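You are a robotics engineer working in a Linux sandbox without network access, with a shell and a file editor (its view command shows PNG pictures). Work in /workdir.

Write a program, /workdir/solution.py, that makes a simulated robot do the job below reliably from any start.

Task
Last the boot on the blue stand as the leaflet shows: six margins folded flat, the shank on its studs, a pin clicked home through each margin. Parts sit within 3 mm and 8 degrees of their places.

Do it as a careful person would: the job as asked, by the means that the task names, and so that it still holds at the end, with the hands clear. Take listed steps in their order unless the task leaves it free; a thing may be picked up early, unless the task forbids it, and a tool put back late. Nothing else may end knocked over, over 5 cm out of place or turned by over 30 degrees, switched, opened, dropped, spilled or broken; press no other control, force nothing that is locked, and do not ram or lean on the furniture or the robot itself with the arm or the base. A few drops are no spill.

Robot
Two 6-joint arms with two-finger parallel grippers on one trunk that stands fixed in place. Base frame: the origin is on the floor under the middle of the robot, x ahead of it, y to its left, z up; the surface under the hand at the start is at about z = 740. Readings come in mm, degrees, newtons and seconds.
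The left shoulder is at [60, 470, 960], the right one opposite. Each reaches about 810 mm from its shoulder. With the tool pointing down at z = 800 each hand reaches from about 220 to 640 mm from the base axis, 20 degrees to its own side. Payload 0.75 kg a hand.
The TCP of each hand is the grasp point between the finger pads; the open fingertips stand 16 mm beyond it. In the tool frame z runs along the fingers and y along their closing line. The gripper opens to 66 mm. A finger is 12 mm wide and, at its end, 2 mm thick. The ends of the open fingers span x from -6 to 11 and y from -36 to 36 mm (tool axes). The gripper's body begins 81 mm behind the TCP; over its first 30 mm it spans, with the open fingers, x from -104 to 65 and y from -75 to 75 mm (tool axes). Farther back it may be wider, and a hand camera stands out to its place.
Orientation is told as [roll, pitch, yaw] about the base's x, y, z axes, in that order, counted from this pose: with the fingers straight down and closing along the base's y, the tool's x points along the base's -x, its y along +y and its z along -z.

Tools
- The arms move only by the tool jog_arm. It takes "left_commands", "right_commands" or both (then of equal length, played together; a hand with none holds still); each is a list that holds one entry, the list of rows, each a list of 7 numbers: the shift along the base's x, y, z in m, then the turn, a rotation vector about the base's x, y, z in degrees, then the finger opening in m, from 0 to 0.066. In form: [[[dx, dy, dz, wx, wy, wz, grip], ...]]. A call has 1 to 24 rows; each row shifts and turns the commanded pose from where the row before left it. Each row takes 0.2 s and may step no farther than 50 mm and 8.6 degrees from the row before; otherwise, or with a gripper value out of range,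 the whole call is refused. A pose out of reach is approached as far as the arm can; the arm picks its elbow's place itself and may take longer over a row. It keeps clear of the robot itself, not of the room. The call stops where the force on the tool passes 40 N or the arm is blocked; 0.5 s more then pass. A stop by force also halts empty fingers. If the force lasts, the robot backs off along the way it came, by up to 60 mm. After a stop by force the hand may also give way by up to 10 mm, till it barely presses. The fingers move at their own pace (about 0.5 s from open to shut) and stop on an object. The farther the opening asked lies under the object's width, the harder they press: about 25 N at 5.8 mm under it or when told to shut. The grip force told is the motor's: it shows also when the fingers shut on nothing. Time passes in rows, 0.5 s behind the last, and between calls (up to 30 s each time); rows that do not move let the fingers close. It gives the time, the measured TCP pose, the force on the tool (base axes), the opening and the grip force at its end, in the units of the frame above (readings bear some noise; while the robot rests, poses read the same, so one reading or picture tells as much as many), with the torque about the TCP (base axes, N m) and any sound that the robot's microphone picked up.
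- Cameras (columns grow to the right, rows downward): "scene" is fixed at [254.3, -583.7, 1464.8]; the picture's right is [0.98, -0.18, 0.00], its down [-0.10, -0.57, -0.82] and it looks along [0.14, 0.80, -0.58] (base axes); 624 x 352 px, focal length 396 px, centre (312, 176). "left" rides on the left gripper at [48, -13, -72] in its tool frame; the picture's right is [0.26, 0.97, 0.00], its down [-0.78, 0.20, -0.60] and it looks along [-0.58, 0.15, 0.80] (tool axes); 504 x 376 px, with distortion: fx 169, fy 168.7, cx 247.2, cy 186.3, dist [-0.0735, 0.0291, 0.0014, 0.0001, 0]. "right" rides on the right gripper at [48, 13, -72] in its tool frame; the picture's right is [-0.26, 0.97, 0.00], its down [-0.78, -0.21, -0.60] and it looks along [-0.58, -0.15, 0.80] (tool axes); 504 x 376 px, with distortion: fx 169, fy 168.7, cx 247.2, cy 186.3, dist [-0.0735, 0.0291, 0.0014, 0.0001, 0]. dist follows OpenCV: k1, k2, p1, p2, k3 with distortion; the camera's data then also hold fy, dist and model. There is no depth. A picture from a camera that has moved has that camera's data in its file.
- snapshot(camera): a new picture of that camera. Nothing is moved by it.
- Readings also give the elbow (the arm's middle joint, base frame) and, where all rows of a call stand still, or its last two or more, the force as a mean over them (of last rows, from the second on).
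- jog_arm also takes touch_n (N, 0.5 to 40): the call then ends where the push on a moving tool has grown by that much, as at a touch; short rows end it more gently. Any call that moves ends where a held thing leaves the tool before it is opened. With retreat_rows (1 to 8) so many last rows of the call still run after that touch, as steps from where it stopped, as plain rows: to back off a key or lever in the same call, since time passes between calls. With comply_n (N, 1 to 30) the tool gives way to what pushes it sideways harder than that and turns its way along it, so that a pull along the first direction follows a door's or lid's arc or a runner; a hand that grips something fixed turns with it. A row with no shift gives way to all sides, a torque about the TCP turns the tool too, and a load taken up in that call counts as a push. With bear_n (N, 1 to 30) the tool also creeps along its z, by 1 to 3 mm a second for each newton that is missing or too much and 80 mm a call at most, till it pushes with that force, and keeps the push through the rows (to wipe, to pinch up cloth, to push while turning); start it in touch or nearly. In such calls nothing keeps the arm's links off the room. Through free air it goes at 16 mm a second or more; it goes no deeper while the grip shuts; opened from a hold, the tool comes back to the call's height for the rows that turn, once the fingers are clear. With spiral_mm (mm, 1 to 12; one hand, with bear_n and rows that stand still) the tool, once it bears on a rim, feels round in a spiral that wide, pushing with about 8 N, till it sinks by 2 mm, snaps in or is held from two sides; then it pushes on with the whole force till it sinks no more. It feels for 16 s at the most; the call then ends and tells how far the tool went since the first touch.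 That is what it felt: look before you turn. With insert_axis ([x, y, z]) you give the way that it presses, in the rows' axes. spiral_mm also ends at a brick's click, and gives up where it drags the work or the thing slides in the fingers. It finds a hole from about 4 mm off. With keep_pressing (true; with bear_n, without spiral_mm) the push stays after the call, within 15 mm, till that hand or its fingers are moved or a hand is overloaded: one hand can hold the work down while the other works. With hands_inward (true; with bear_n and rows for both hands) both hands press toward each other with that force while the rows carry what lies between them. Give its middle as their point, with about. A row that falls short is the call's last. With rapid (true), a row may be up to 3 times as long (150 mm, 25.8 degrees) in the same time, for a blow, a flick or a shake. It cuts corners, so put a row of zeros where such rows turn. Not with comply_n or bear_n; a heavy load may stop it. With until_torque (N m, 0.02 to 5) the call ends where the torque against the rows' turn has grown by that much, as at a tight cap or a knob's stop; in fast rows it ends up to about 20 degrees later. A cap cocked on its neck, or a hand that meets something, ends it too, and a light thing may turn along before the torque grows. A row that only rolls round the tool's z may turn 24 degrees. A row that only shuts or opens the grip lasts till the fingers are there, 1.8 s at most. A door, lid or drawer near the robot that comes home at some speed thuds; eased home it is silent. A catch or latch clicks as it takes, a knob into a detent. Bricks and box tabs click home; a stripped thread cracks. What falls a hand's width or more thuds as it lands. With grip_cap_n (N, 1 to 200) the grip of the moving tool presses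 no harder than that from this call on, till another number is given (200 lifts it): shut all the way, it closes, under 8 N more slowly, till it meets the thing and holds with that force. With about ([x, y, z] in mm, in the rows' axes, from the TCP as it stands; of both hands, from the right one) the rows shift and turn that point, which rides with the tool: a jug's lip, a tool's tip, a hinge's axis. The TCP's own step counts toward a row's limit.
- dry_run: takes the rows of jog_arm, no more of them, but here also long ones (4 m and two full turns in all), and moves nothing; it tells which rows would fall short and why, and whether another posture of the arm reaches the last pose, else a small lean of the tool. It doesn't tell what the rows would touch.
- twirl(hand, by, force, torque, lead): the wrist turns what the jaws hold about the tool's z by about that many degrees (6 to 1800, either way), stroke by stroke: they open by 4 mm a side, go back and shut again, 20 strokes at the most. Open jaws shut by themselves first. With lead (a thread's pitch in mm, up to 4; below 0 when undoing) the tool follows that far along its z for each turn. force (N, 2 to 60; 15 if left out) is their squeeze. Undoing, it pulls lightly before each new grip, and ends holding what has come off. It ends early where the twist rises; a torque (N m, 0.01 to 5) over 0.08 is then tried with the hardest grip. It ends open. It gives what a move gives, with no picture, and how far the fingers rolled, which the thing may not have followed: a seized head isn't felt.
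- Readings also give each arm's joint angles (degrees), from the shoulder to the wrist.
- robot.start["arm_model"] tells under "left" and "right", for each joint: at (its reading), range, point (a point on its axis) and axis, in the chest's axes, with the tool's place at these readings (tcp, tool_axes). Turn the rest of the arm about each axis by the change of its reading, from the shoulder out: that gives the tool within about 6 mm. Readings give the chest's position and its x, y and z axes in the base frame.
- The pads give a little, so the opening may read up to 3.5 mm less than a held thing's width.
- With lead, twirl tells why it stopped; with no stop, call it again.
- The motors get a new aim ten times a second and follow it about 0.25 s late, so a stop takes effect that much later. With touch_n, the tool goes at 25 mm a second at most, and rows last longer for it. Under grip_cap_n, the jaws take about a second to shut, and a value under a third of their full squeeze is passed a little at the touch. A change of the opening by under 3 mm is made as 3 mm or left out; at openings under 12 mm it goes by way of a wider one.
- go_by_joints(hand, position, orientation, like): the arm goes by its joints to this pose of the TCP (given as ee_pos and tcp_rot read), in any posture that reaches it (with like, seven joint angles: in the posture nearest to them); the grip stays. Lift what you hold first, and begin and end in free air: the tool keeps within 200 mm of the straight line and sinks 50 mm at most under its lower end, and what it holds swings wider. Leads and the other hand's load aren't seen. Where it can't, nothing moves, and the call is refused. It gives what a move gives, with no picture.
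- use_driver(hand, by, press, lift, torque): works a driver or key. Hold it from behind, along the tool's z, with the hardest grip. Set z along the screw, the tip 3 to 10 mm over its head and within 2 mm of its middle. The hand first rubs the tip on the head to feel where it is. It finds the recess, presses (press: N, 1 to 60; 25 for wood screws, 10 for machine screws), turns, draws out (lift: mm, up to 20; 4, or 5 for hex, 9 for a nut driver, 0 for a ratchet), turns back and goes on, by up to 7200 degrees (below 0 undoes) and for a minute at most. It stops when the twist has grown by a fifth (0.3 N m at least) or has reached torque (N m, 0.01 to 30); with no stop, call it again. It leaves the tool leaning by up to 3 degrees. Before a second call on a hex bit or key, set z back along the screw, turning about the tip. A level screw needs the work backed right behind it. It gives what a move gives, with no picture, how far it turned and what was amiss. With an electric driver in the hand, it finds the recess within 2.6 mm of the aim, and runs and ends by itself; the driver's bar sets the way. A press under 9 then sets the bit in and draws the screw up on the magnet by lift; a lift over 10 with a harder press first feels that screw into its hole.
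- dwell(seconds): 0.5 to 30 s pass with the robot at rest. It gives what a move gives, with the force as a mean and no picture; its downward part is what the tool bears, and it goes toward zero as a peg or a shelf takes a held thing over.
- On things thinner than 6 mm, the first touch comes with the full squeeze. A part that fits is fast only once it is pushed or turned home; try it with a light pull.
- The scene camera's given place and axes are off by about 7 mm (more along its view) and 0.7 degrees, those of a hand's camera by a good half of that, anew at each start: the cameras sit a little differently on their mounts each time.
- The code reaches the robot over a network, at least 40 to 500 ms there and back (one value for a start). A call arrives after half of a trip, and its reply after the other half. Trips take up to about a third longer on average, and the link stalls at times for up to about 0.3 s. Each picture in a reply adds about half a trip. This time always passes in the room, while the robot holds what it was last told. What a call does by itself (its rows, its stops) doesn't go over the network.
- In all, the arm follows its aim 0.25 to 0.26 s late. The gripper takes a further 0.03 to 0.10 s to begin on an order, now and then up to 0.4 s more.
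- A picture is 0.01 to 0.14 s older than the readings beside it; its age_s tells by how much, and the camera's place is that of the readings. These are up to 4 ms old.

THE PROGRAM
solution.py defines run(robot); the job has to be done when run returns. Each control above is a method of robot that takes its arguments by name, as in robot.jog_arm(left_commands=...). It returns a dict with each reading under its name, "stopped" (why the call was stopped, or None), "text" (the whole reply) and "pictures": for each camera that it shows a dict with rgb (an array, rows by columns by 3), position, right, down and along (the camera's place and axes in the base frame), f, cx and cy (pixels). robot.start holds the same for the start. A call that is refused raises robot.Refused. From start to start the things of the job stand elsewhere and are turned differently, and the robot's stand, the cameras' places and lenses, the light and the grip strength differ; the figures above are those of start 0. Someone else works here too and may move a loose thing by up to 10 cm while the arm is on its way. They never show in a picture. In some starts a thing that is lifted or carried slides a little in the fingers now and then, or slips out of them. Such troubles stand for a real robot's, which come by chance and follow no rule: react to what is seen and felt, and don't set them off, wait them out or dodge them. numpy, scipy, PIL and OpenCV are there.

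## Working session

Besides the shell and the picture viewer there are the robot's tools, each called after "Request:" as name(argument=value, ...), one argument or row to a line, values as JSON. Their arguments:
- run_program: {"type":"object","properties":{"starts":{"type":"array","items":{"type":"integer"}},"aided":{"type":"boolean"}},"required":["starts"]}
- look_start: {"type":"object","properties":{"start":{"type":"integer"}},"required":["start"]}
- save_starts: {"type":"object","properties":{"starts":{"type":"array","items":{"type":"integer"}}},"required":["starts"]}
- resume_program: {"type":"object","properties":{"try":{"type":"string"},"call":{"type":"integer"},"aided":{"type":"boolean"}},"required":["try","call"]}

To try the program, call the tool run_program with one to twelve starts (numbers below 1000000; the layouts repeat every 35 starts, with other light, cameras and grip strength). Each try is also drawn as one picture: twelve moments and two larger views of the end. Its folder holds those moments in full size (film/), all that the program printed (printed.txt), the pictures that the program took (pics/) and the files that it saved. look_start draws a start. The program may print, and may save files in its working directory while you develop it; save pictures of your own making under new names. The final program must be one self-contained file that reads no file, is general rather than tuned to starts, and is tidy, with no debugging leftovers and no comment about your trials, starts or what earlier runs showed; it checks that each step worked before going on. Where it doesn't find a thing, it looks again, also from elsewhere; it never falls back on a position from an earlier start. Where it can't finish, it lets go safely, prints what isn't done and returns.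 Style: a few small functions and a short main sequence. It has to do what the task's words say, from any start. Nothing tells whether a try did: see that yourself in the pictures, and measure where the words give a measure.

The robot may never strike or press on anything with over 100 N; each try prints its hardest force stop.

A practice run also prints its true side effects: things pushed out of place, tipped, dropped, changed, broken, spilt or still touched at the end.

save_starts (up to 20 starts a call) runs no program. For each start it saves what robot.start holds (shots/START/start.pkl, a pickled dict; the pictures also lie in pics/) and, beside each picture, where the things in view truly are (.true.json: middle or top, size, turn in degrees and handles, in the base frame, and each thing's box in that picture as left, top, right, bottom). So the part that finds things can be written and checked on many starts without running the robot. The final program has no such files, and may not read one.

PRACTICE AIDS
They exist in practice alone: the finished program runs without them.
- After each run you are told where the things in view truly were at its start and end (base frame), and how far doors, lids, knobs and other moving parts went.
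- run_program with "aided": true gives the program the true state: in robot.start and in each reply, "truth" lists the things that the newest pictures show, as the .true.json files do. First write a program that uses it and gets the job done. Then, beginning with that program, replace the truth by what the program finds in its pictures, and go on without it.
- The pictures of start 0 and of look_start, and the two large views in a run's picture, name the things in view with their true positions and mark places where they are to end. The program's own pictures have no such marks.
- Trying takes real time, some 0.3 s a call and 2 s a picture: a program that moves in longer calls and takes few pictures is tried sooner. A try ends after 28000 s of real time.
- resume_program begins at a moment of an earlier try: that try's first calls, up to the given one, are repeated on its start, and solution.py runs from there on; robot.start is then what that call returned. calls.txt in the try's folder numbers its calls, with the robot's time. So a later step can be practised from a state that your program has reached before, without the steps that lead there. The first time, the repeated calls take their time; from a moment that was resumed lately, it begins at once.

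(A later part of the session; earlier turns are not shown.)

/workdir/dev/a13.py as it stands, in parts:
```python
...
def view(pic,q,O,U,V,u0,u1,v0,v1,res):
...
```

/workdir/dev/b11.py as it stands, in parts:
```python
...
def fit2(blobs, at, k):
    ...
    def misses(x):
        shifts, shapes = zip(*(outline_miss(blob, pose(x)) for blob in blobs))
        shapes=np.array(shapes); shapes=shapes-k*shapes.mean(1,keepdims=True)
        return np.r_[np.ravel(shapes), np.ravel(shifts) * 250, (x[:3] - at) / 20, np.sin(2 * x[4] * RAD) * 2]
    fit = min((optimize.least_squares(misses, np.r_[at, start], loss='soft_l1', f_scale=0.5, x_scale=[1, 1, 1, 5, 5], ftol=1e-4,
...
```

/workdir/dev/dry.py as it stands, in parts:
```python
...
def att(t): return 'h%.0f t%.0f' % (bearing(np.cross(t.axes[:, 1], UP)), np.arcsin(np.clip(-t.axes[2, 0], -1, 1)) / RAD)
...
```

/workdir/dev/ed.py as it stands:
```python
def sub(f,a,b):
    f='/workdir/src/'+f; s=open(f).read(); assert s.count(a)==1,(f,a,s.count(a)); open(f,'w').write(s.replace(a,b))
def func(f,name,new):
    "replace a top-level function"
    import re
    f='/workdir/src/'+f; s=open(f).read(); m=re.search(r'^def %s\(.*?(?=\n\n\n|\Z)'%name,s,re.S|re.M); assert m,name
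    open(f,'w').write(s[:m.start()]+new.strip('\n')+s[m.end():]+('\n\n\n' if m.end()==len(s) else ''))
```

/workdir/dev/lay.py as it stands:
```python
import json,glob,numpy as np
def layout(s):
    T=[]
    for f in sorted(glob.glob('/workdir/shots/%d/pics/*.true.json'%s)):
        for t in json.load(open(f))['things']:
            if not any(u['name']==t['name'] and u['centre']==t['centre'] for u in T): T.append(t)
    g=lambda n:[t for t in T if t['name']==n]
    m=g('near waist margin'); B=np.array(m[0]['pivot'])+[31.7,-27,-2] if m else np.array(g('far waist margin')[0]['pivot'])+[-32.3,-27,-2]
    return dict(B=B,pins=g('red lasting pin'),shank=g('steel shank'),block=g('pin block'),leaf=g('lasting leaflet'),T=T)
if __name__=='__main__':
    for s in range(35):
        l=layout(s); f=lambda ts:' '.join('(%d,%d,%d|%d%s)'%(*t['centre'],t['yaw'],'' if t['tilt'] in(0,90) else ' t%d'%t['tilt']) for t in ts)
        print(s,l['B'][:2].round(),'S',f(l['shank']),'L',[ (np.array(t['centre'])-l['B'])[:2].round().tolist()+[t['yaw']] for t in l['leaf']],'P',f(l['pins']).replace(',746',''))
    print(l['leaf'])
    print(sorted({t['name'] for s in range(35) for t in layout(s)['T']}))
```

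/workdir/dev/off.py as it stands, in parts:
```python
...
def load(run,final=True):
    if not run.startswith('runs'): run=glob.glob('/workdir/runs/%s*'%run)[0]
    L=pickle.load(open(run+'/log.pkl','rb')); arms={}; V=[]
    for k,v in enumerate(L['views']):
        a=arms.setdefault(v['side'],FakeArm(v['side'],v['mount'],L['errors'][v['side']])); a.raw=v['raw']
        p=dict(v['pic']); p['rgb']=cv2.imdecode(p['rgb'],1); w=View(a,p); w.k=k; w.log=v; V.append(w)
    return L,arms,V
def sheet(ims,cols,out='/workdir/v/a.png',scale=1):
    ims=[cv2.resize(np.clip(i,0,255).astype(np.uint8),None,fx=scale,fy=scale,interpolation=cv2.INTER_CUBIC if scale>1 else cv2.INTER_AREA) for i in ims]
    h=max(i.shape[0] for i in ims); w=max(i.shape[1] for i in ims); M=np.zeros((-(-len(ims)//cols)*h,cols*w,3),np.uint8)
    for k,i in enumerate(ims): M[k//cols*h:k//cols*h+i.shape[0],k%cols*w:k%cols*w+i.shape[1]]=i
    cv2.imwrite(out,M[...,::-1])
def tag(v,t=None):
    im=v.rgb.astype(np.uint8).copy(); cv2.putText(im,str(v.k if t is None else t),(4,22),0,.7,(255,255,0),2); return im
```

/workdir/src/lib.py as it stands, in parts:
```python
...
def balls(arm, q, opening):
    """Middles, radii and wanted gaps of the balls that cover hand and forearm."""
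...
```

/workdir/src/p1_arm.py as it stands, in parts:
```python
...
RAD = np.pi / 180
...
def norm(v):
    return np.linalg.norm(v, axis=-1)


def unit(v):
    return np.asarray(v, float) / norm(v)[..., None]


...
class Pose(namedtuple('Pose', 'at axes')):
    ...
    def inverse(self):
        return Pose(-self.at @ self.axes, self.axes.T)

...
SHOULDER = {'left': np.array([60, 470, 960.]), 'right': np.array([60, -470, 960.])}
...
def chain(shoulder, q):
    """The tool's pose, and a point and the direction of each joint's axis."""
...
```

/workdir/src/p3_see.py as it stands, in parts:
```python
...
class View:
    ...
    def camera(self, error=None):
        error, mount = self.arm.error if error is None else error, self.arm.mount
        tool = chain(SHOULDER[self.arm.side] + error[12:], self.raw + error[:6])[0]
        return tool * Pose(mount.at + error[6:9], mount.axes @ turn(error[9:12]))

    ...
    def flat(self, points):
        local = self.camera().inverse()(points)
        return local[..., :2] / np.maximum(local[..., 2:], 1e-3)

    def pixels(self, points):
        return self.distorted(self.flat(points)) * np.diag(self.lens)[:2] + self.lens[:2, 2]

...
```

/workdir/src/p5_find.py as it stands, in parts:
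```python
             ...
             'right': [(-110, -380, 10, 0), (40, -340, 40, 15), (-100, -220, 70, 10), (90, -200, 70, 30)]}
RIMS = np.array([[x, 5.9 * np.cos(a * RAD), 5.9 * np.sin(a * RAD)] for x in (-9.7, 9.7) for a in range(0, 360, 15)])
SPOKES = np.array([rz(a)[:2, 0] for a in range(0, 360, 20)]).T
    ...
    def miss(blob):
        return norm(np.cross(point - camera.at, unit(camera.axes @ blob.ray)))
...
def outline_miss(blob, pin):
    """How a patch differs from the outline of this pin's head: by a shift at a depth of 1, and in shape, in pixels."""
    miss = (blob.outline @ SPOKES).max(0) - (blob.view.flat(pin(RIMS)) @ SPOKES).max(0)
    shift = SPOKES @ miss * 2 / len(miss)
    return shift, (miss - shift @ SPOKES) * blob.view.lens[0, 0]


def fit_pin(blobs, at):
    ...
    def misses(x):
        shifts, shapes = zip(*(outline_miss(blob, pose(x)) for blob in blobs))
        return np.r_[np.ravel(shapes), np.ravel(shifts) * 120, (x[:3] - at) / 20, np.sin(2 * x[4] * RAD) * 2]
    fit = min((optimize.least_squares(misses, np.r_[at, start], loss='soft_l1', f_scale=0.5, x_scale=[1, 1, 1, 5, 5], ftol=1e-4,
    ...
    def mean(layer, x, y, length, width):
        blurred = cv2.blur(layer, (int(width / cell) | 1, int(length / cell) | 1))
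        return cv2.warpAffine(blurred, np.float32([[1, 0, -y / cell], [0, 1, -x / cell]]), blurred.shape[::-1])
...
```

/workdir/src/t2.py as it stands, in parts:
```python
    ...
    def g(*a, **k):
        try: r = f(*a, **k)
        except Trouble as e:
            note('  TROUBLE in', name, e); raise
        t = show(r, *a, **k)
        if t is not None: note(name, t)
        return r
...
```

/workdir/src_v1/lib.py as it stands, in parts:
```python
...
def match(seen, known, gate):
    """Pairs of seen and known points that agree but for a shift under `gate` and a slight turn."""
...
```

```bash
cd /workdir && grep '^\[' runs/017_start56/printed.txt | grep -v 'best_shank\|touch' | cut -c1-190 | sed -n '3,200p' | grep -v 'in fetch\|in set_pin\|in seek'
```

```text
[93 179s] fold_side v28 [74.1, 0.1, 76.6, 74.5, -0.0, 0.2]
[129 234s] fold_side v29 [-0.0, 0.1, 0.0, -0.0, -0.0, 0.2]
[134 246s] locate_shank v31 [444.3  74.3 761. ] y-91 e0 TRUE [443.0, 80.0, 762.0] y-90.0 t0
[136 250s] spot_shank v32 by [0. 0. 0.]
[148 264s] take left h-91 t15 w11.8 held [ 3.5  0.  13.9] a165 TRUE [443.0, 80.0, 762.0] y-90.0 t0
[151 274s] spot_shank v33 by [0. 0. 0.]
[160 283s] shank_sinks True 1.4 at [0.1 0.9]
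[182 312s] press_on 0.1
[188 324s] studs_show v34 True
[194 344s] locate_pin v38 [417.2 -51.4 744.2] y-111 e-4 shaft [0.0, 0.0, 0.25, 0.24] TRUE [415.0, -51.0, 746.0] y-112.0 t90
[197 352s] spot_pin v39 by [ 0.2 -1.3  0. ] 
[205 363s] take left h94 t-35 w10.6 held [ 2.3  0.  11.4] a35 TRUE [415.0, -51.0, 746.0] y-112.0 t90
[209 375s] spot_pin v40 by [-5.5 -0.8 -0. ] at [444.1 264.  961.8] TRUE [440.0, 268.0, 961.0] y94.0 t1
[225 395s] pin_sinks True h-90 t56 from [0.4 0.8] to [0.2 1.1] 6:7.8 9:5.6 12:4.1 15:3.4 18:3.4 21:3.4 24:3.4 27:3.4
[241 418s] TEXT ['heard: snap']
[246 424s] TEXT ['stopped in row 3 (left hand): the force on the tool passed its limit at 40 N (the readings are from after the stop); the commanded pose is now the measured one']
[248 426s] press_on -4.0
[254 442s] locate_pin v42 [469.2 -61.3 741.4] y121 e-2 shaft [0.46, 0.66, 0.01, 0.0] TRUE [466.0, -50.0, 746.0] y123.0 t90
[254 442s] cheapest cost 32.8 (no hand gets a grip on the pin)
[258 454s]   TROUBLE in spot_pin the pin is not where it was
[258 454s]   TROUBLE in take the pin is not where it was
[290 515s] survey v56 shank [444.8  74.3 762. ] y-93 e0 pins [[469.0, -61.0, 748.0], [362.0, -27.0, 750.0], [336.0, 213.0, 748.0], [273.0, 215.0, 748.0], [272.0, 34.0, 749.0]]
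[298 543s] locate_pin v58 [469.3 -61.  742.6] y122 e0 shaft [0.3, 0.79, 0.01, 0.0] TRUE [466.0, -50.0, 746.0] y123.0 t90
[298 543s] cheapest cost 16.6 (no hand gets a grip on the pin)
[302 555s] spot_pin v59 by [ 1.7  1.5 -0. ] 
[312 566s]   TROUBLE in take the fingers meet something beside the pin
[345 628s] survey v72 shank [444.8  74.3 762. ] y-93 e0 pins [[362.0, -28.0, 748.0], [468.0, -61.0, 748.0], [273.0, 215.0, 747.0], [271.0, 33.0, 748.0], [335.0, 212.0, 748.0]]
[352 649s] locate_pin v74 [362.9 -27.7 743.5] y18 e-6 shaft [0.29, 0.05, 0.01, 0.01] TRUE [368.0, -22.0, 746.0] y110.0 t90
[355 658s] spot_pin v75 by [0. 0. 0.] 
[368 673s] take left h-174 t-35 w10.6 held [ 4.4 -0.  12.8] a35 TRUE [368.0, -22.0, 746.0] y110.0 t90
[371 682s] spot_pin v76 by [ 0.2 -0.  -0. ] at [442. 318. 957.] TRUE [436.0, 321.0, 957.0] y-170.0 t0
[385 698s] TEXT ['heard: snap']
[386 699s] pin_sinks True h-89 t55 from [-0.1 -0.6] to [0.3 0.1] 6:8.3 9:8.3 12:5.0 15:4.2 18:3.3 21:-0.3 23:-0.3
[395 722s] locate_pin v78 [469.1 -60.8 742.7] y121 e1 shaft [0.34, 0.68, 0.02, 0.0] TRUE [466.0, -50.0, 746.0] y123.0 t90
[395 722s] cheapest cost 16.4 (no hand gets a grip on the pin)
[397 725s] spot_pin v79 by [-2.  -0.2  0. ] 
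[409 739s] take left h-59 t35 w10.6 held [ 5.6 -0.  11. ] a-35 TRUE [466.0, -50.0, 746.0] y123.0 t90
[421 763s] lay_down left h-100 t36 [303.1 399.7 746. ] y80 e0
[425 776s] TEXT ["left hand out of reach, approached as far as the arm can: row 6 (row 6: the arm would meet the robot's body; short by 4.0 mm and 1.0 degrees)"]
[428 781s] locate_pin v81 [308.2 401.7 743.3] y80 e2 shaft [0.19, 0.05, 0.01, 0.05] TRUE [302.0, 411.0, 746.0] y-9.0 t90
[429 783s] TEXT ["left hand out of reach, approached as far as the arm can: row 2 (row 2: the arm would meet the robot's body; short by 9.0 mm and 0.0 degrees)"]
[430 786s] TEXT ['stopped in row 11 (left hand): the force on the tool passed its limit at 54 N (the readings are from after the stop); the commanded pose is now the measured one']
[431 791s] TEXT ["left hand out of reach, approached as far as the arm can: row 21 (row 21: the arm would meet the robot's body; short by 1.0 mm and 4.0 degrees)"]
[432 792s] TEXT ["left hand out of reach, approached as far as the arm can: row 1 (row 1: the arm would meet the robot's body; short by 3.0 mm and 6.0 degrees)"]
[433 792s] TEXT ["left hand out of reach, approached as far as the arm can: row 1 (row 1: the arm would meet the robot's body; short by 8.0 mm and 3.0 degrees)"]
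[434 793s] TEXT ["left hand out of reach, approached as far as the arm can: row 1 (row 1: the arm would meet the robot's body; short by 8.0 mm and 3.0 degrees)"]
[434 793s]   TROUBLE in take the left arm is held up on its way
[435 794s] TEXT ["left hand out of reach, approached as far as the arm can: row 1 (row 1: the arm would meet the robot's body; short by 23.0 mm and 8.0 degrees)"]
[465 849s] survey v94 shank [444.8  74.3 762. ] y-93 e0 pins [[273.0, 215.0, 748.0], [336.0, 213.0, 747.0], [271.0, 33.0, 747.0], [308.0, 402.0, 746.0]]
[471 866s] locate_pin v96 [273.5 213.6 744.6] y-161 e0 shaft [0.02, 0.04, 0.2, 0.09] TRUE [265.0, 216.0, 746.0] y-160.0 t90
[473 870s] spot_pin v97 by [ 0.7 -0.2 -0. ] 
[486 885s] take left h-161 t15 w10.6 held [ 5.   0.  10.8] a165 TRUE [265.0, 216.0, 746.0] y-160.0 t90
[495 907s] lay_down left h61 t15 [299.2 156.3 746. ] y60 e0
[497 917s] TEXT ["left hand out of reach, approached as far as the arm can: row 15 (row 15: the arm would meet the robot's body; short by 2.0 mm and 4.0 degrees)"]
[500 921s] locate_pin v99 [299.1 155.2 744.5] y59 e4 shaft [0.21, 0.42, 0.03, 0.0] TRUE [300.0, 164.0, 746.0] y-29.0 t90
[502 927s] spot_pin v100 by [ 0.5 -1.  -0. ] 
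[512 940s] take left h-121 t-35 w10.6 held [ 1.4  0.  11.8] a36 TRUE [300.0, 164.0, 746.0] y-29.0 t90
[515 947s] spot_pin v101 by [ 0.5 -0.2 -0. ] at [438.7 371.5 954.8] TRUE [433.0, 376.0, 956.0] y77.0 t0
[525 960s] TEXT ['heard: snap']
[526 961s] pin_sinks True h-90 t54 from [ 0.1 -0. ] to [-0.1  0.1] 6:7.3 9:4.7 12:4.1 15:3.2 18:1.4 21:-1.4 23:-1.4
[535 983s] locate_pin v103 [336.7 211.8 743.8] y-179 e6 shaft [0.35, 0.0, 0.01, 0.0] TRUE [326.0, 216.0, 746.0] y-178.0 t90
[537 985s] spot_pin v104 by [-2.   0.8 -0.2] 
[544 994s] take left h1 t35 w10.6 held [ 1.5  0.  13.6] a-35 TRUE [326.0, 216.0, 746.0] y-178.0 t90
[555 1019s] lay_down left h-80 t35 [298.6 223.8 746. ] y100 e0
[556 1022s] TEXT ["stopped in row 9 (left hand): the arm was blocked (hand on the robot's body); the commanded pose is now the measured one"]
[557 1023s] TEXT ["left hand out of reach, approached as far as the arm can: row 3 (row 3: the arm would meet the robot's body; short by 4.0 mm and 4.0 degrees)"]
[563 1041s] locate_pin v106 [297.8 227.9 744.1] y101 e-0 shaft [0.13, 0.22, 0.01, 0.01] TRUE [292.0, 237.0, 746.0] y11.0 t90
[566 1050s] spot_pin v107 by [-0.  -0.2 -0. ] 
[579 1065s] take left h-91 t-35 w10.6 held [ 3.6 -0.  12.3] a34 TRUE [292.0, 237.0, 746.0] y11.0 t90
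[582 1072s] spot_pin v108 by [ 0.  -0.2 -0. ] at [388.5 267.7 955.8] TRUE [384.0, 271.0, 955.0] y78.0 t1
[592 1083s] pin_sinks False h-89 t56 from [-1.5 -1.1] to [-1.5 -1. ] 6:8.8 9:8.9
[603 1094s] pin_sinks False h-90 t56 from [-0.7 -3.2] to [-0.5 -3.3] 6:11.3
[615 1106s] pin_sinks False h-89 t57 from [-1.   2.7] to [-1.2  2.5] 6:8.9 9:8.9
[628 1120s] TEXT ['heard: snap']
[629 1122s] pin_sinks True h-90 t56 from [0.5 0.1] to [0.5 0.4] 6:6.6 9:4.5 12:3.7 15:-0.3 17:-0.2
[637 1136s] locate_pin v110 [270.4  32.4 743.4] y-82 e1 shaft [0.01, 0.02, 0.31, 0.35] TRUE [271.0, 30.0, 746.0] y-81.0 t90
[640 1146s] spot_pin v111 by [ 0.7  0.2 -0. ] 
[652 1160s] take left h86 t-35 w10.6 held [ 5.2  0.  13.4] a35 TRUE [271.0, 30.0, 746.0] y-81.0 t90
[656 1173s] spot_pin v112 by [-0.5 -0.5 -0. ] at [394.8 319.4 956.4] TRUE [389.0, 323.0, 956.0] y82.0 t2
[669 1188s] TEXT ['heard: snap']
[670 1189s] pin_sinks True h-91 t54 from [ 0.7 -0.8] to [0.7 0. ] 6:8.1 9:5.9 12:4.5 15:3.4 18:0.0 20:0.0
[677 1207s] TEXT ["left hand out of reach, approached as far as the arm can: row 11 (row 11: the arm would meet the robot's body; short by 3.0 mm and 4.0 degrees)"]
[678 1208s] TEXT ["left hand out of reach, approached as far as the arm can: row 2 (row 2: the arm would meet the robot's body; short by 1.0 mm and 4.0 degrees)"]
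[683 1227s] locate_pin v114 [308.1 401.7 743.7] y79 e1 shaft [0.21, 0.18, 0.02, 0.04] TRUE [302.0, 411.0, 746.0] y-9.0 t90
[685 1229s] spot_pin v115 by [-0.  -0.2  0. ] 
[697 1243s] take left h-113 t-35 w10.6 held [ 3.9 -0.  12.8] a35 TRUE [302.0, 411.0, 746.0] y-9.0 t90
[698 1245s] TEXT ["left hand out of reach, approached as far as the arm can: row 3 (row 3: the arm would meet the robot's body; short by 8.0 mm and 0.0 degrees)"]
[699 1246s] TEXT ["left hand out of reach, approached as far as the arm can: row 1 (row 1: the arm would meet the robot's body; short by 29.0 mm and 1.0 degrees)"]
[700 1247s] TEXT ["left hand out of reach, approached as far as the arm can: row 1 (row 1: the arm would meet the robot's body; short by 6.0 mm and 8.0 degrees)"]
[701 1248s] TEXT ["left hand out of reach, approached as far as the arm can: row 1 (row 1: the arm would meet the robot's body; short by 14.0 mm and 0.0 degrees)"]
[702 1249s] TEXT ["left hand out of reach, approached as far as the arm can: row 1 (row 1: the arm would meet the robot's body; short by 6.0 mm and 8.0 degrees)"]
[703 1250s] TEXT ["left hand out of reach, approached as far as the arm can: row 1 (row 1: the arm would meet the robot's body; short by 15.0 mm and 0.0 degrees)"]
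[704 1251s] TEXT ["left hand out of reach, approached as far as the arm can: row 1 (row 1: the arm would meet the robot's body; short by 7.0 mm and 8.0 degrees)"]
[705 1252s] TEXT ["left hand out of reach, approached as far as the arm can: row 1 (row 1: the arm would meet the robot's body; short by 14.0 mm and 0.0 degrees)"]
[706 1253s] TEXT ["left hand out of reach, approached as far as the arm can: row 1 (row 1: the arm would meet the robot's body; short by 4.0 mm and 8.0 degrees)"]
[708 1257s] TEXT ["left hand out of reach, approached as far as the arm can: row 9 (row 9: the arm would meet the robot's body; short by 13.0 mm and 1.0 degrees)"]
[709 1258s] TEXT ["left hand out of reach, approached as far as the arm can: row 1 (row 1: the arm would meet the robot's body; short by 9.0 mm and 1.0 degrees)"]
[710 1259s] TEXT ["left hand out of reach, approached as far as the arm can: row 1 (row 1: the arm would meet the robot's body; short by 9.0 mm and 1.0 degrees)"]
[711 1260s] TEXT ["left hand out of reach, approached as far as the arm can: row 1 (row 1: the arm would meet the robot's body; short by 9.0 mm and 1.0 degrees)"]
[711 1260s]   TROUBLE in lay_down the left arm is held up on its way
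[711 1260s] END real 843 s, cpu 40 s, 116 pictures
```

```bash
cd /workdir/dev && python - <<'E'
from ed import *
sub('p5_find.py','''    return shift, (miss - shift @ SPOKES) * blob.view.lens[0, 0]''','''    return shift, (miss - shift @ SPOKES - 0.9 * miss.mean()) * blob.view.lens[0, 0]''')
sub('p5_find.py','np.ravel(shifts) * 120','np.ravel(shifts) * 250')
sub('p5_find.py','RIMS = np.array([[x, 5.9 * np.cos(a * RAD), 5.9 * np.sin(a * RAD)] for x in (-9.7, 9.7)','RIMS = np.array([[x, 5.7 * np.cos(a * RAD), 5.7 * np.sin(a * RAD)] for x in (-9.6, 9.6)')
E
cat > s1.py <<'E'
from off import *
from dry import att
import re
for run in sys.argv[1:]:
    L,arms,V=load(run); d=glob.glob('/workdir/runs/%s*'%run)[0]
    calls={int(re.match(r'\[(\d+)',l).group(1)):l for l in open(d+'/printed.txt') if l.startswith('[') and ('body' in l or 'limit' in l)}
    for m in L['moves']:
        if m['call'] in calls:
            t,pl,_=chain(SHOULDER[m['side']],m['raw']); print(m['call'],m['side'],m['raw'].round(),t.at.round(),att(t),'wrist',pl[3].round(),'elb',pl[2].round(),'handle',t([-95,0,-135]).round(),calls[m['call']][calls[m['call']].find('row'):][:60])
E
python s1.py 017_start56 017_start38 | head -24; python - <<'E'
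import pickle
s=pickle.load(open('/workdir/shots/21/start.pkl','rb')); print(s.keys()); print(s['arm_model']['left'])
E
```

```text
246 left [-29.   8. 101.   6.  61. -35.] [434. 279. 954.] h3 t11 wrist [ 395.  281. 1150.] elb [ 148.  420. 1249.] handle [ 501.  285. 1105.] row 3 (left hand): the force on the tool passed its limit at
425 left [-14. -10. 151. -17.  48. -79.] [217. 389. 840.] h76 t-12 wrist [ 250.  424. 1034.] elb [  66.  469. 1266.] handle [259. 504. 951.] row 6 (row 6: the arm would meet the robot's body; short by 
429 left [ -31.   -4.  154.   26.   35. -118.] [242. 417. 811.] h65 t15 wrist [ 222.  371. 1004.] elb [  93.  450. 1263.] handle [268. 469. 966.] row 2 (row 2: the arm would meet the robot's body; short by 
430 left [-34.  10. 139.  23.  49. -76.] [269. 402. 805.] h26 t6 wrist [280. 324. 989.] elb [ 151.  410. 1246.] handle [363. 386. 940.] row 11 (left hand): the force on the tool passed its limit a
431 left [-45.   4. 151.  34.  51.   7.] [225. 427. 815.] h-84 t-30 wrist [207. 322. 984.] elb [ 117.  413. 1255.] handle [230. 276. 881.] row 21 (row 21: the arm would meet the robot's body; short b
432 left [-45.   4. 151.  34.  51.   7.] [225. 427. 815.] h-84 t-30 wrist [207. 322. 984.] elb [ 117.  413. 1255.] handle [230. 276. 881.] row 1 (row 1: the arm would meet the robot's body; short by 
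433 left [-45.   4. 151.  34.  51.   7.] [225. 427. 815.] h-84 t-30 wrist [207. 322. 984.] elb [ 117.  413. 1255.] handle [230. 276. 881.] row 1 (row 1: the arm would meet the robot's body; short by 
434 left [-45.   4. 151.  34.  51.   7.] [225. 427. 815.] h-84 t-30 wrist [207. 322. 984.] elb [ 117.  413. 1255.] handle [231. 276. 881.] row 1 (row 1: the arm would meet the robot's body; short by 
435 left [-45.   4. 151.  34.  51.   7.] [225. 427. 815.] h-84 t-30 wrist [207. 321. 984.] elb [ 117.  412. 1255.] handle [231. 276. 881.] row 1 (row 1: the arm would meet the robot's body; short by 
497 left [-64.  24. 119.  32.  37.  78.] [276. 162. 780.] h-168 t-19 wrist [214. 148. 969.] elb [ 136.  310. 1210.] handle [146. 135. 877.] row 15 (row 15: the arm would meet the robot's body; short b
556 left [-28.   4. 150. -71.  33. 128.] [234. 260. 818.] h-93 t33 wrist [247. 370. 985.] elb [ 132.  432. 1255.] handle [240. 255. 983.] row 9 (left hand): the arm was blocked (hand on the robot's 
557 left [-32.   4. 147. -59.  34. 122.] [227. 254. 818.] h-102 t30 wrist [252. 351. 991.] elb [ 130.  426. 1255.] handle [227. 239. 982.] row 3 (row 3: the arm would meet the robot's body; short by 
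677 left [ 16. -33. 155. -23.  64. -68.] [201. 437. 897.] h95 t-21 wrist [ 195.  509. 1084.] elb [ -49.  439. 1244.] handle [189. 574. 989.] row 11 (row 11: the arm would meet the robot's body; short b
678 left [ 15. -31. 154. -21.  64. -64.] [201. 440. 895.] h89 t-20 wrist [ 202.  507. 1083.] elb [ -40.  444. 1248.] handle [203. 575. 989.] row 2 (row 2: the arm would meet the robot's body; short by 
698 left [-47.   7. 149.  40.  50.  25.] [241. 423. 810.] h-106 t-35 wrist [208. 313. 974.] elb [ 127.  399. 1250.] handle [198. 274. 866.] row 3 (row 3: the arm would meet the robot's body; short by 
699 left [-47.   7. 150.  40.  50.  25.] [240. 423. 810.] h-106 t-35 wrist [208. 313. 974.] elb [ 127.  398. 1250.] handle [198. 274. 866.] row 1 (row 1: the arm would meet the robot's body; short by 
700 left [-47.   7. 150.  40.  50.  25.] [240. 423. 810.] h-106 t-35 wrist [208. 313. 974.] elb [ 127.  398. 1250.] handle [198. 274. 866.] row 1 (row 1: the arm would meet the robot's body; short by 
701 left [-47.   7. 150.  40.  50.  25.] [240. 424. 810.] h-105 t-35 wrist [208. 313. 974.] elb [ 127.  398. 1250.] handle [198. 274. 866.] row 1 (row 1: the arm would meet the robot's body; short by 
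702 left [-47.   7. 150.  40.  50.  25.] [240. 423. 810.] h-105 t-35 wrist [207. 313. 974.] elb [ 127.  398. 1250.] handle [198. 274. 866.] row 1 (row 1: the arm would meet the robot's body; short by 
703 left [-47.   7. 150.  40.  50.  25.] [239. 424. 811.] h-105 t-35 wrist [207. 313. 974.] elb [ 127.  398. 1250.] handle [198. 274. 866.] row 1 (row 1: the arm would meet the robot's body; short by 
704 left [-47.   7. 150.  40.  50.  25.] [239. 424. 811.] h-105 t-35 wrist [207. 313. 974.] elb [ 127.  399. 1250.] handle [198. 274. 866.] row 1 (row 1: the arm would meet the robot's body; short by 
705 left [-47.   7. 150.  40.  50.  25.] [239. 424. 811.] h-105 t-35 wrist [207. 313. 974.] elb [ 127.  399. 1250.] handle [198. 274. 866.] row 1 (row 1: the arm would meet the robot's body; short by 
706 left [-47.   7. 150.  40.  51.  25.] [239. 424. 811.] h-105 t-35 wrist [207. 313. 974.] elb [ 127.  399. 1250.] handle [198. 274. 866.] row 1 (row 1: the arm would meet the robot's body; short by 
708 left [-64.  28. 112.  35.  62.  45.] [299. 210. 803.] h-131 t-34 wrist [230. 122. 968.] elb [ 145.  296. 1197.] handle [199.  93. 861.] row 9 (row 9: the arm would meet the robot's body; short by 
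dict_keys(['stopped', 'text', 'clock', 'left_ee_pos', 'left_tcp_rot', 'left_wrist_force', 'left_wrist_torque', 'left_gripper_width', 'left_gripper_force', 'left_joint angles', 'left_elbow', 'right_ee_pos', 'right_tcp_rot', 'right_wrist_force', 'right_wrist_torque', 'right_gripper_width', 'right_gripper_force', 'right_joint angles', 'right_elbow', 'chest position', 'chest axes', 'pictures', 'arm_model'])
{'at': [36.8, -7.83, 0.0, 83.67, -0.06, 104.66, 36.75], 'range': [[-175.0, 175.0], [-104.0, 70.0], [0.0, 0.0], [2.0, 178.0], [-175.0, 175.0], [-105.0, 126.0], [-175.0, 175.0]], 'point': [[60.0, 470.0, -48.0], [60.0, 470.0, 0.0], [60.0, 470.0, 0.0], [74.5, 459.1, 305.3], [229.8, 343.0, 354.2], [307.5, 284.9, 378.7], [306.8, 285.5, 274.0]], 'axis': [[0.0, 0.0, -1.0], [0.599, 0.8008, 0.0], [0.0, 0.0, 0.0], [0.599, 0.8008, 0.0], [-0.7764, 0.5808, -0.2446], [0.5988, 0.8009, 0.0009], [0.0064, -0.006, 1.0]], 'slides': [False, False, False, False, False, False, False], 'tcp': [306.3, 286.1, 179.0], 'tool_axes': [[-1.0, -0.0003, 0.0056], [-0.0002, 1.0, 0.006], [-0.0056, 0.006, -1.0]]}
```

View /workdir/runs/017_start56/film.png

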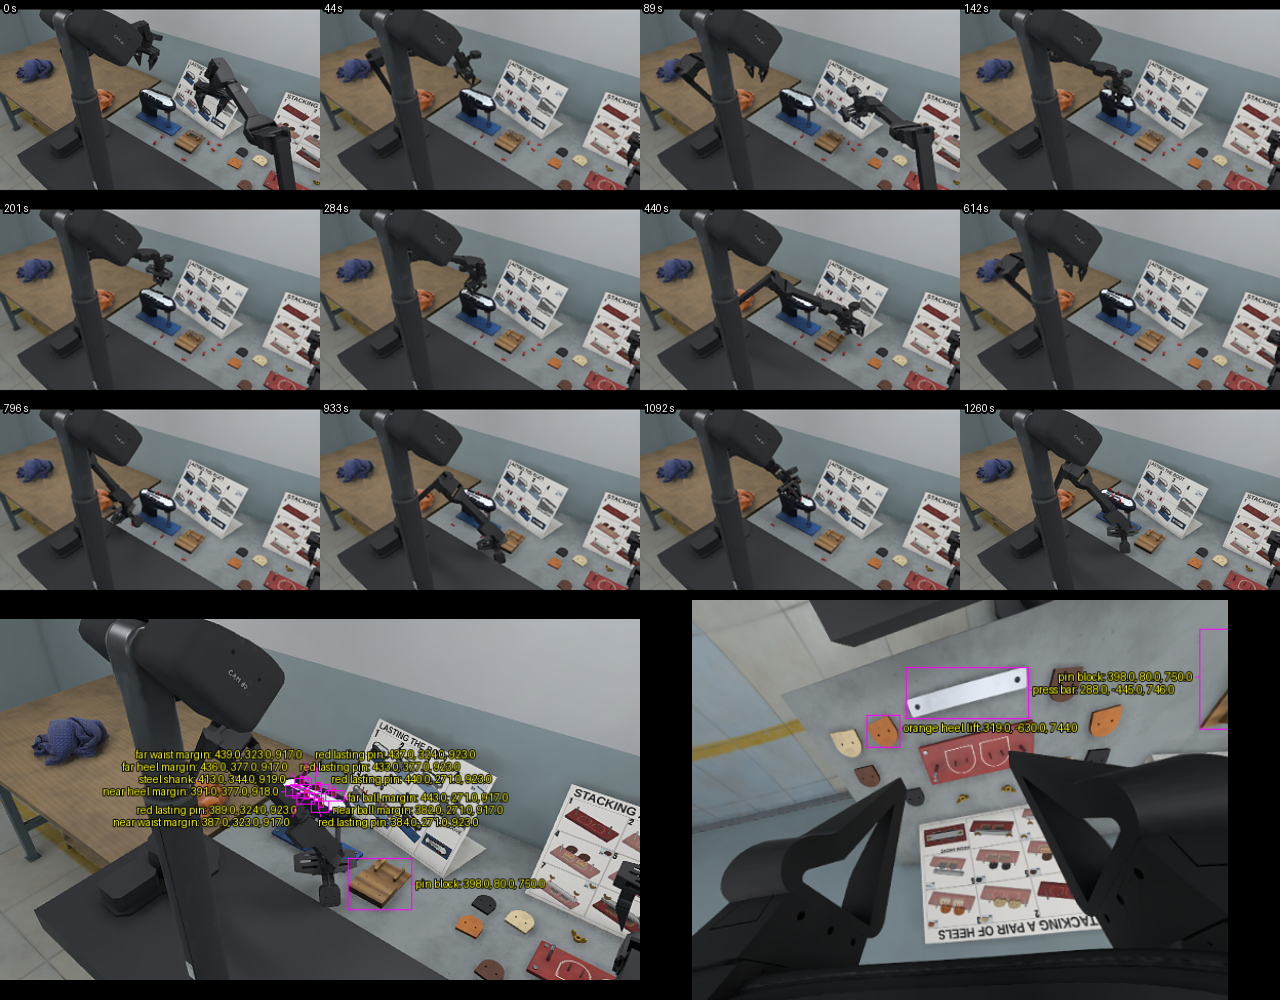

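```bash
cd /workdir/dev && cat > s2.py <<'E'
from off import *
import re
class A: pass
hit=[];free=[]
for run in ['017_start56','017_start38','016_start35']:
    L,arms,V=load(run); d=glob.glob('/workdir/runs/%s*'%run)[0]
    calls={int(re.match(r'\[(\d+)',l).group(1)):l for l in open(d+'/printed.txt') if l.startswith('[') and ('body' in l)}
    for m in L['moves']:
        a=A(); a.shoulder=SHOULDER[m['side']]; b=balls(a,m['raw'],m['width'])
        if b[0][:,0].min()<260: (hit if m['call'] in calls else free).append((m['call'],b))
def gap(b,X,Z0,Z1):
    p,r,_=b; p,r=p[:20],r[:20]; o=np.c_[p[:,0]-X,np.maximum(Z0-p[:,2],p[:,2]-Z1)]; g=norm(np.maximum(o,0))+np.minimum(o.max(1),0)-r; return g.min(),g.argmin()
for X,Z0,Z1 in [(160,860,890),(180,860,890),(160,800,890),(140,850,890)]:
    print(X,Z0,Z1,'hit',sorted({(c,round(gap(b,X,Z0,Z1)[0]),int(gap(b,X,Z0,Z1)[1])-12) for c,b in hit if c not in(432,433,434,435,*range(699,707))}))
    print('   free',sorted((round(gap(b,X,Z0,Z1)[0]),c,int(gap(b,X,Z0,Z1)[1])-12) for c,b in free)[:8])
# pictures of the platform
L,arms,V=load('017_start45')
for v in V: v.arm.error=np.array([-1.2,0.2,0.2,4.,1.1,0.3,-3.8,-0.8,-2.9,0.1,-0.1,0,-0.7,-0.6,2.4]) if v.arm.side=='left' else np.array([-1.2,-0.5,0.2,4.9,-0.5,-1.1,-1.8,-0.3,-1.6,0.1,-0.4,-0.3,-4.2,-3.6,-0.4])
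ims=[]
for k in (3,4,16,17,21,23):
    v=V[k]; im=tag(v)
    for x,z,c in ((160,890,(255,0,0)),(160,860,(0,255,0)),(200,890,(0,0,255))):
        P=np.c_[np.full(60,x),np.linspace(-600,600,60),np.full(60,z)]; P=P[v.camera().inverse()(P)[:,2]>30]
        for p in v.pixels(P): cv2.circle(im,tuple(np.int32(p.clip(-99,999))),1,c,-1)
    ims.append(im)
sheet(ims,3)
E
python s2.py
```

```text
160 860 890 hit [(319, -46, 1), (425, -1, -8), (429, 7, 3), (431, -19, 4), (497, -45, 1), (556, 2, -1), (557, 1, -1), (677, 3, -10), (678, 1, -10), (698, -10, 4), (708, 7, 1), (709, 7, 1), (710, 7, 1), (711, 7, 1)]
   free [(-44, 468, 1), (-42, 634, 1), (-40, 641, 1), (-34, 36, 6), (-31, 578, 1), (-24, 559, 1), (-16, 161, 1), (-2, 348, -5)]
180 860 890 hit [(319, -46, 1), (425, -21, -8), (429, -6, 3), (431, -25, 4), (497, -45, 1), (556, -18, -1), (557, -19, -1), (677, -7, -12), (678, -9, -12), (698, -24, 4), (708, -13, 1), (709, -13, 1), (710, -13, 1), (711, -13, 1)]
   free [(-44, 468, 1), (-44, 578, 1), (-43, 641, 1), (-42, 634, 1), (-36, 161, 1), (-34, 36, 6), (-31, 559, 1), (-21, 531, 1)]
160 800 890 hit [(319, -46, 1), (425, -1, -8), (429, 7, 3), (431, -19, 4), (497, -45, 1), (556, 2, -1), (557, 1, -1), (677, 3, -10), (678, 1, -10), (698, -10, 4), (708, 7, 1), (709, 7, 1), (710, 7, 1), (711, 7, 1)]
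   free [(-49, 634, 0), (-44, 468, 1), (-40, 641, 1), (-37, 36, 6), (-31, 578, 1), (-24, 559, 1), (-16, 161, 1), (-2, 348, -5)]
140 850 890 hit [(319, -27, 1), (425, 19, -8), (429, 24, 3), (431, 1, 4), (497, -26, 1), (556, 22, -1), (557, 21, -1), (677, 18, -9), (678, 17, -9), (698, 10, 4), (708, 27, 1), (709, 27, 1), (710, 27, 1), (711, 27, 1)]
   free [(-42, 634, 1), (-39, 468, 1), (-20, 641, 1), (-17, 36, 6), (-11, 578, 1), (-4, 559, 1), (1, 493, -5), (4, 161, 1)]
```

View /workdir/v/a.png

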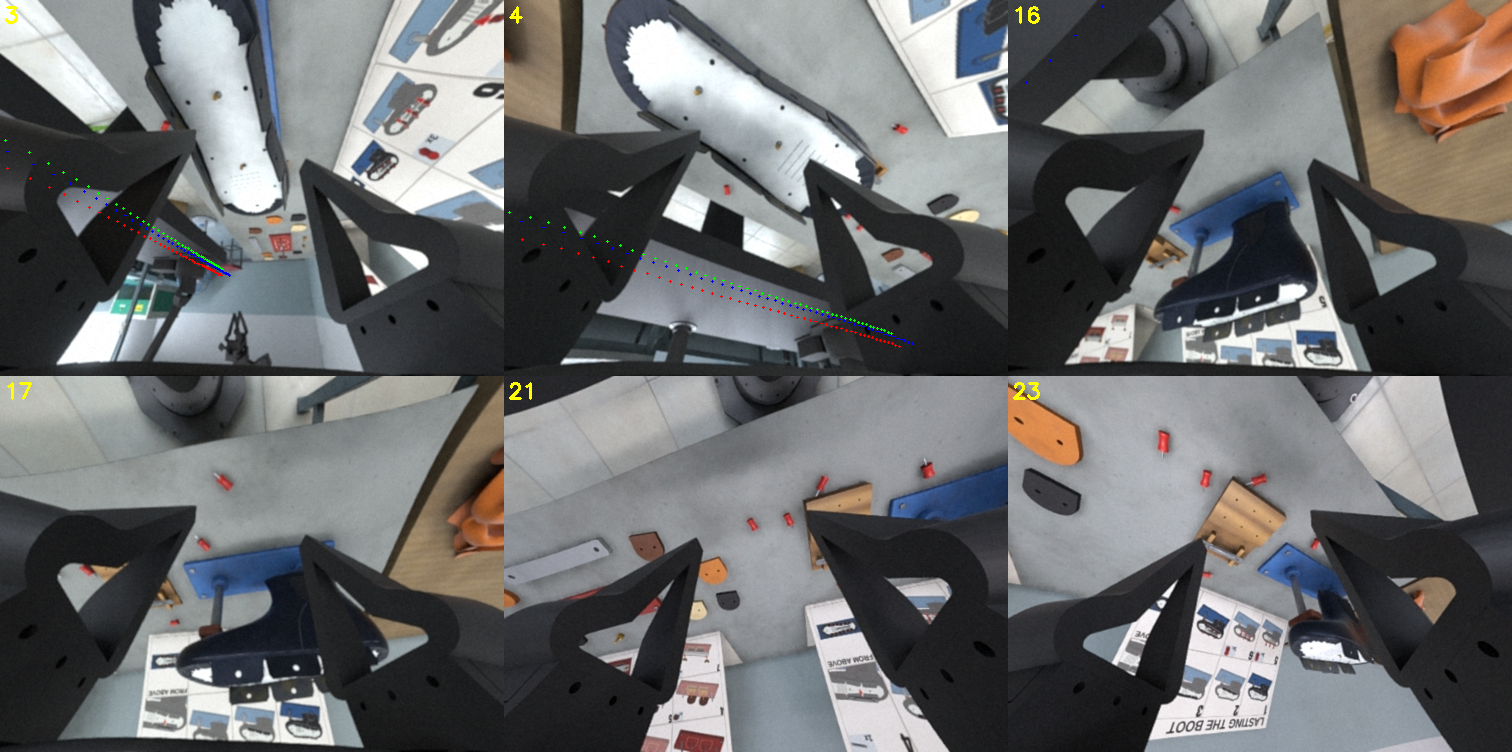

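```bash
cd /workdir/dev && cat > s3.py <<'E'
from off import *
L,arms,V=load('017_start56')
X,Z=np.meshgrid(np.arange(60,330,2.),np.arange(950,690,-2.)); acc=np.zeros(X.shape); n=np.zeros(X.shape)
for v in V:
    if v.log['width']<60: continue
    cam=v.camera(); 
    if cam.at[0]<200: continue
    g=cv2.GaussianBlur(np.log(v.rgb.mean(2)+10),(0,0),0.8); gx,gy=cv2.Sobel(g,-1,1,0),cv2.Sobel(g,-1,0,1)
    for y in np.arange(-250,400,25.):
        P=np.dstack([X,np.full(X.shape,y),Z]); p=v.pixels(P).astype(np.float32); t=unit(v.pixels(P+[0,2,0])-p+1e-9)
        ok=(cam.inverse()(P)[...,2]>50)&(norm(v.flat(P))<1.7)&(p[...,0]>2)&(p[...,0]<500)&(p[...,1]>2)&(p[...,1]<370)
        a,b=(cv2.remap(i,p[...,0].clip(-9,999),p[...,1].clip(-9,999),1) for i in (gx,gy))
        acc+=ok*(np.abs(a*t[...,1]-b*t[...,0])-2*np.abs(a*t[...,0]+b*t[...,1])).clip(0,0.6); n+=ok
s=acc/(n+30); im=cv2.resize(np.dstack([s/s.max()*255]*3),None,fx=5,fy=5)
pk=(s==cv2.dilate(s,np.ones((9,9))))&(s>0.5*s.max())
print(sorted([(round(s[i,j],3),X[i,j],Z[i,j]) for i,j in np.argwhere(pk)],reverse=True)[:8])
sheet([im],1)
E
python s3.py | sed 's/np.float64//g'
```

```text
[((0.22), (178.0), (770.0)), ((0.162), (178.0), (834.0)), ((0.157), (200.0), (738.0)), ((0.114), (60.0), (824.0))]
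```

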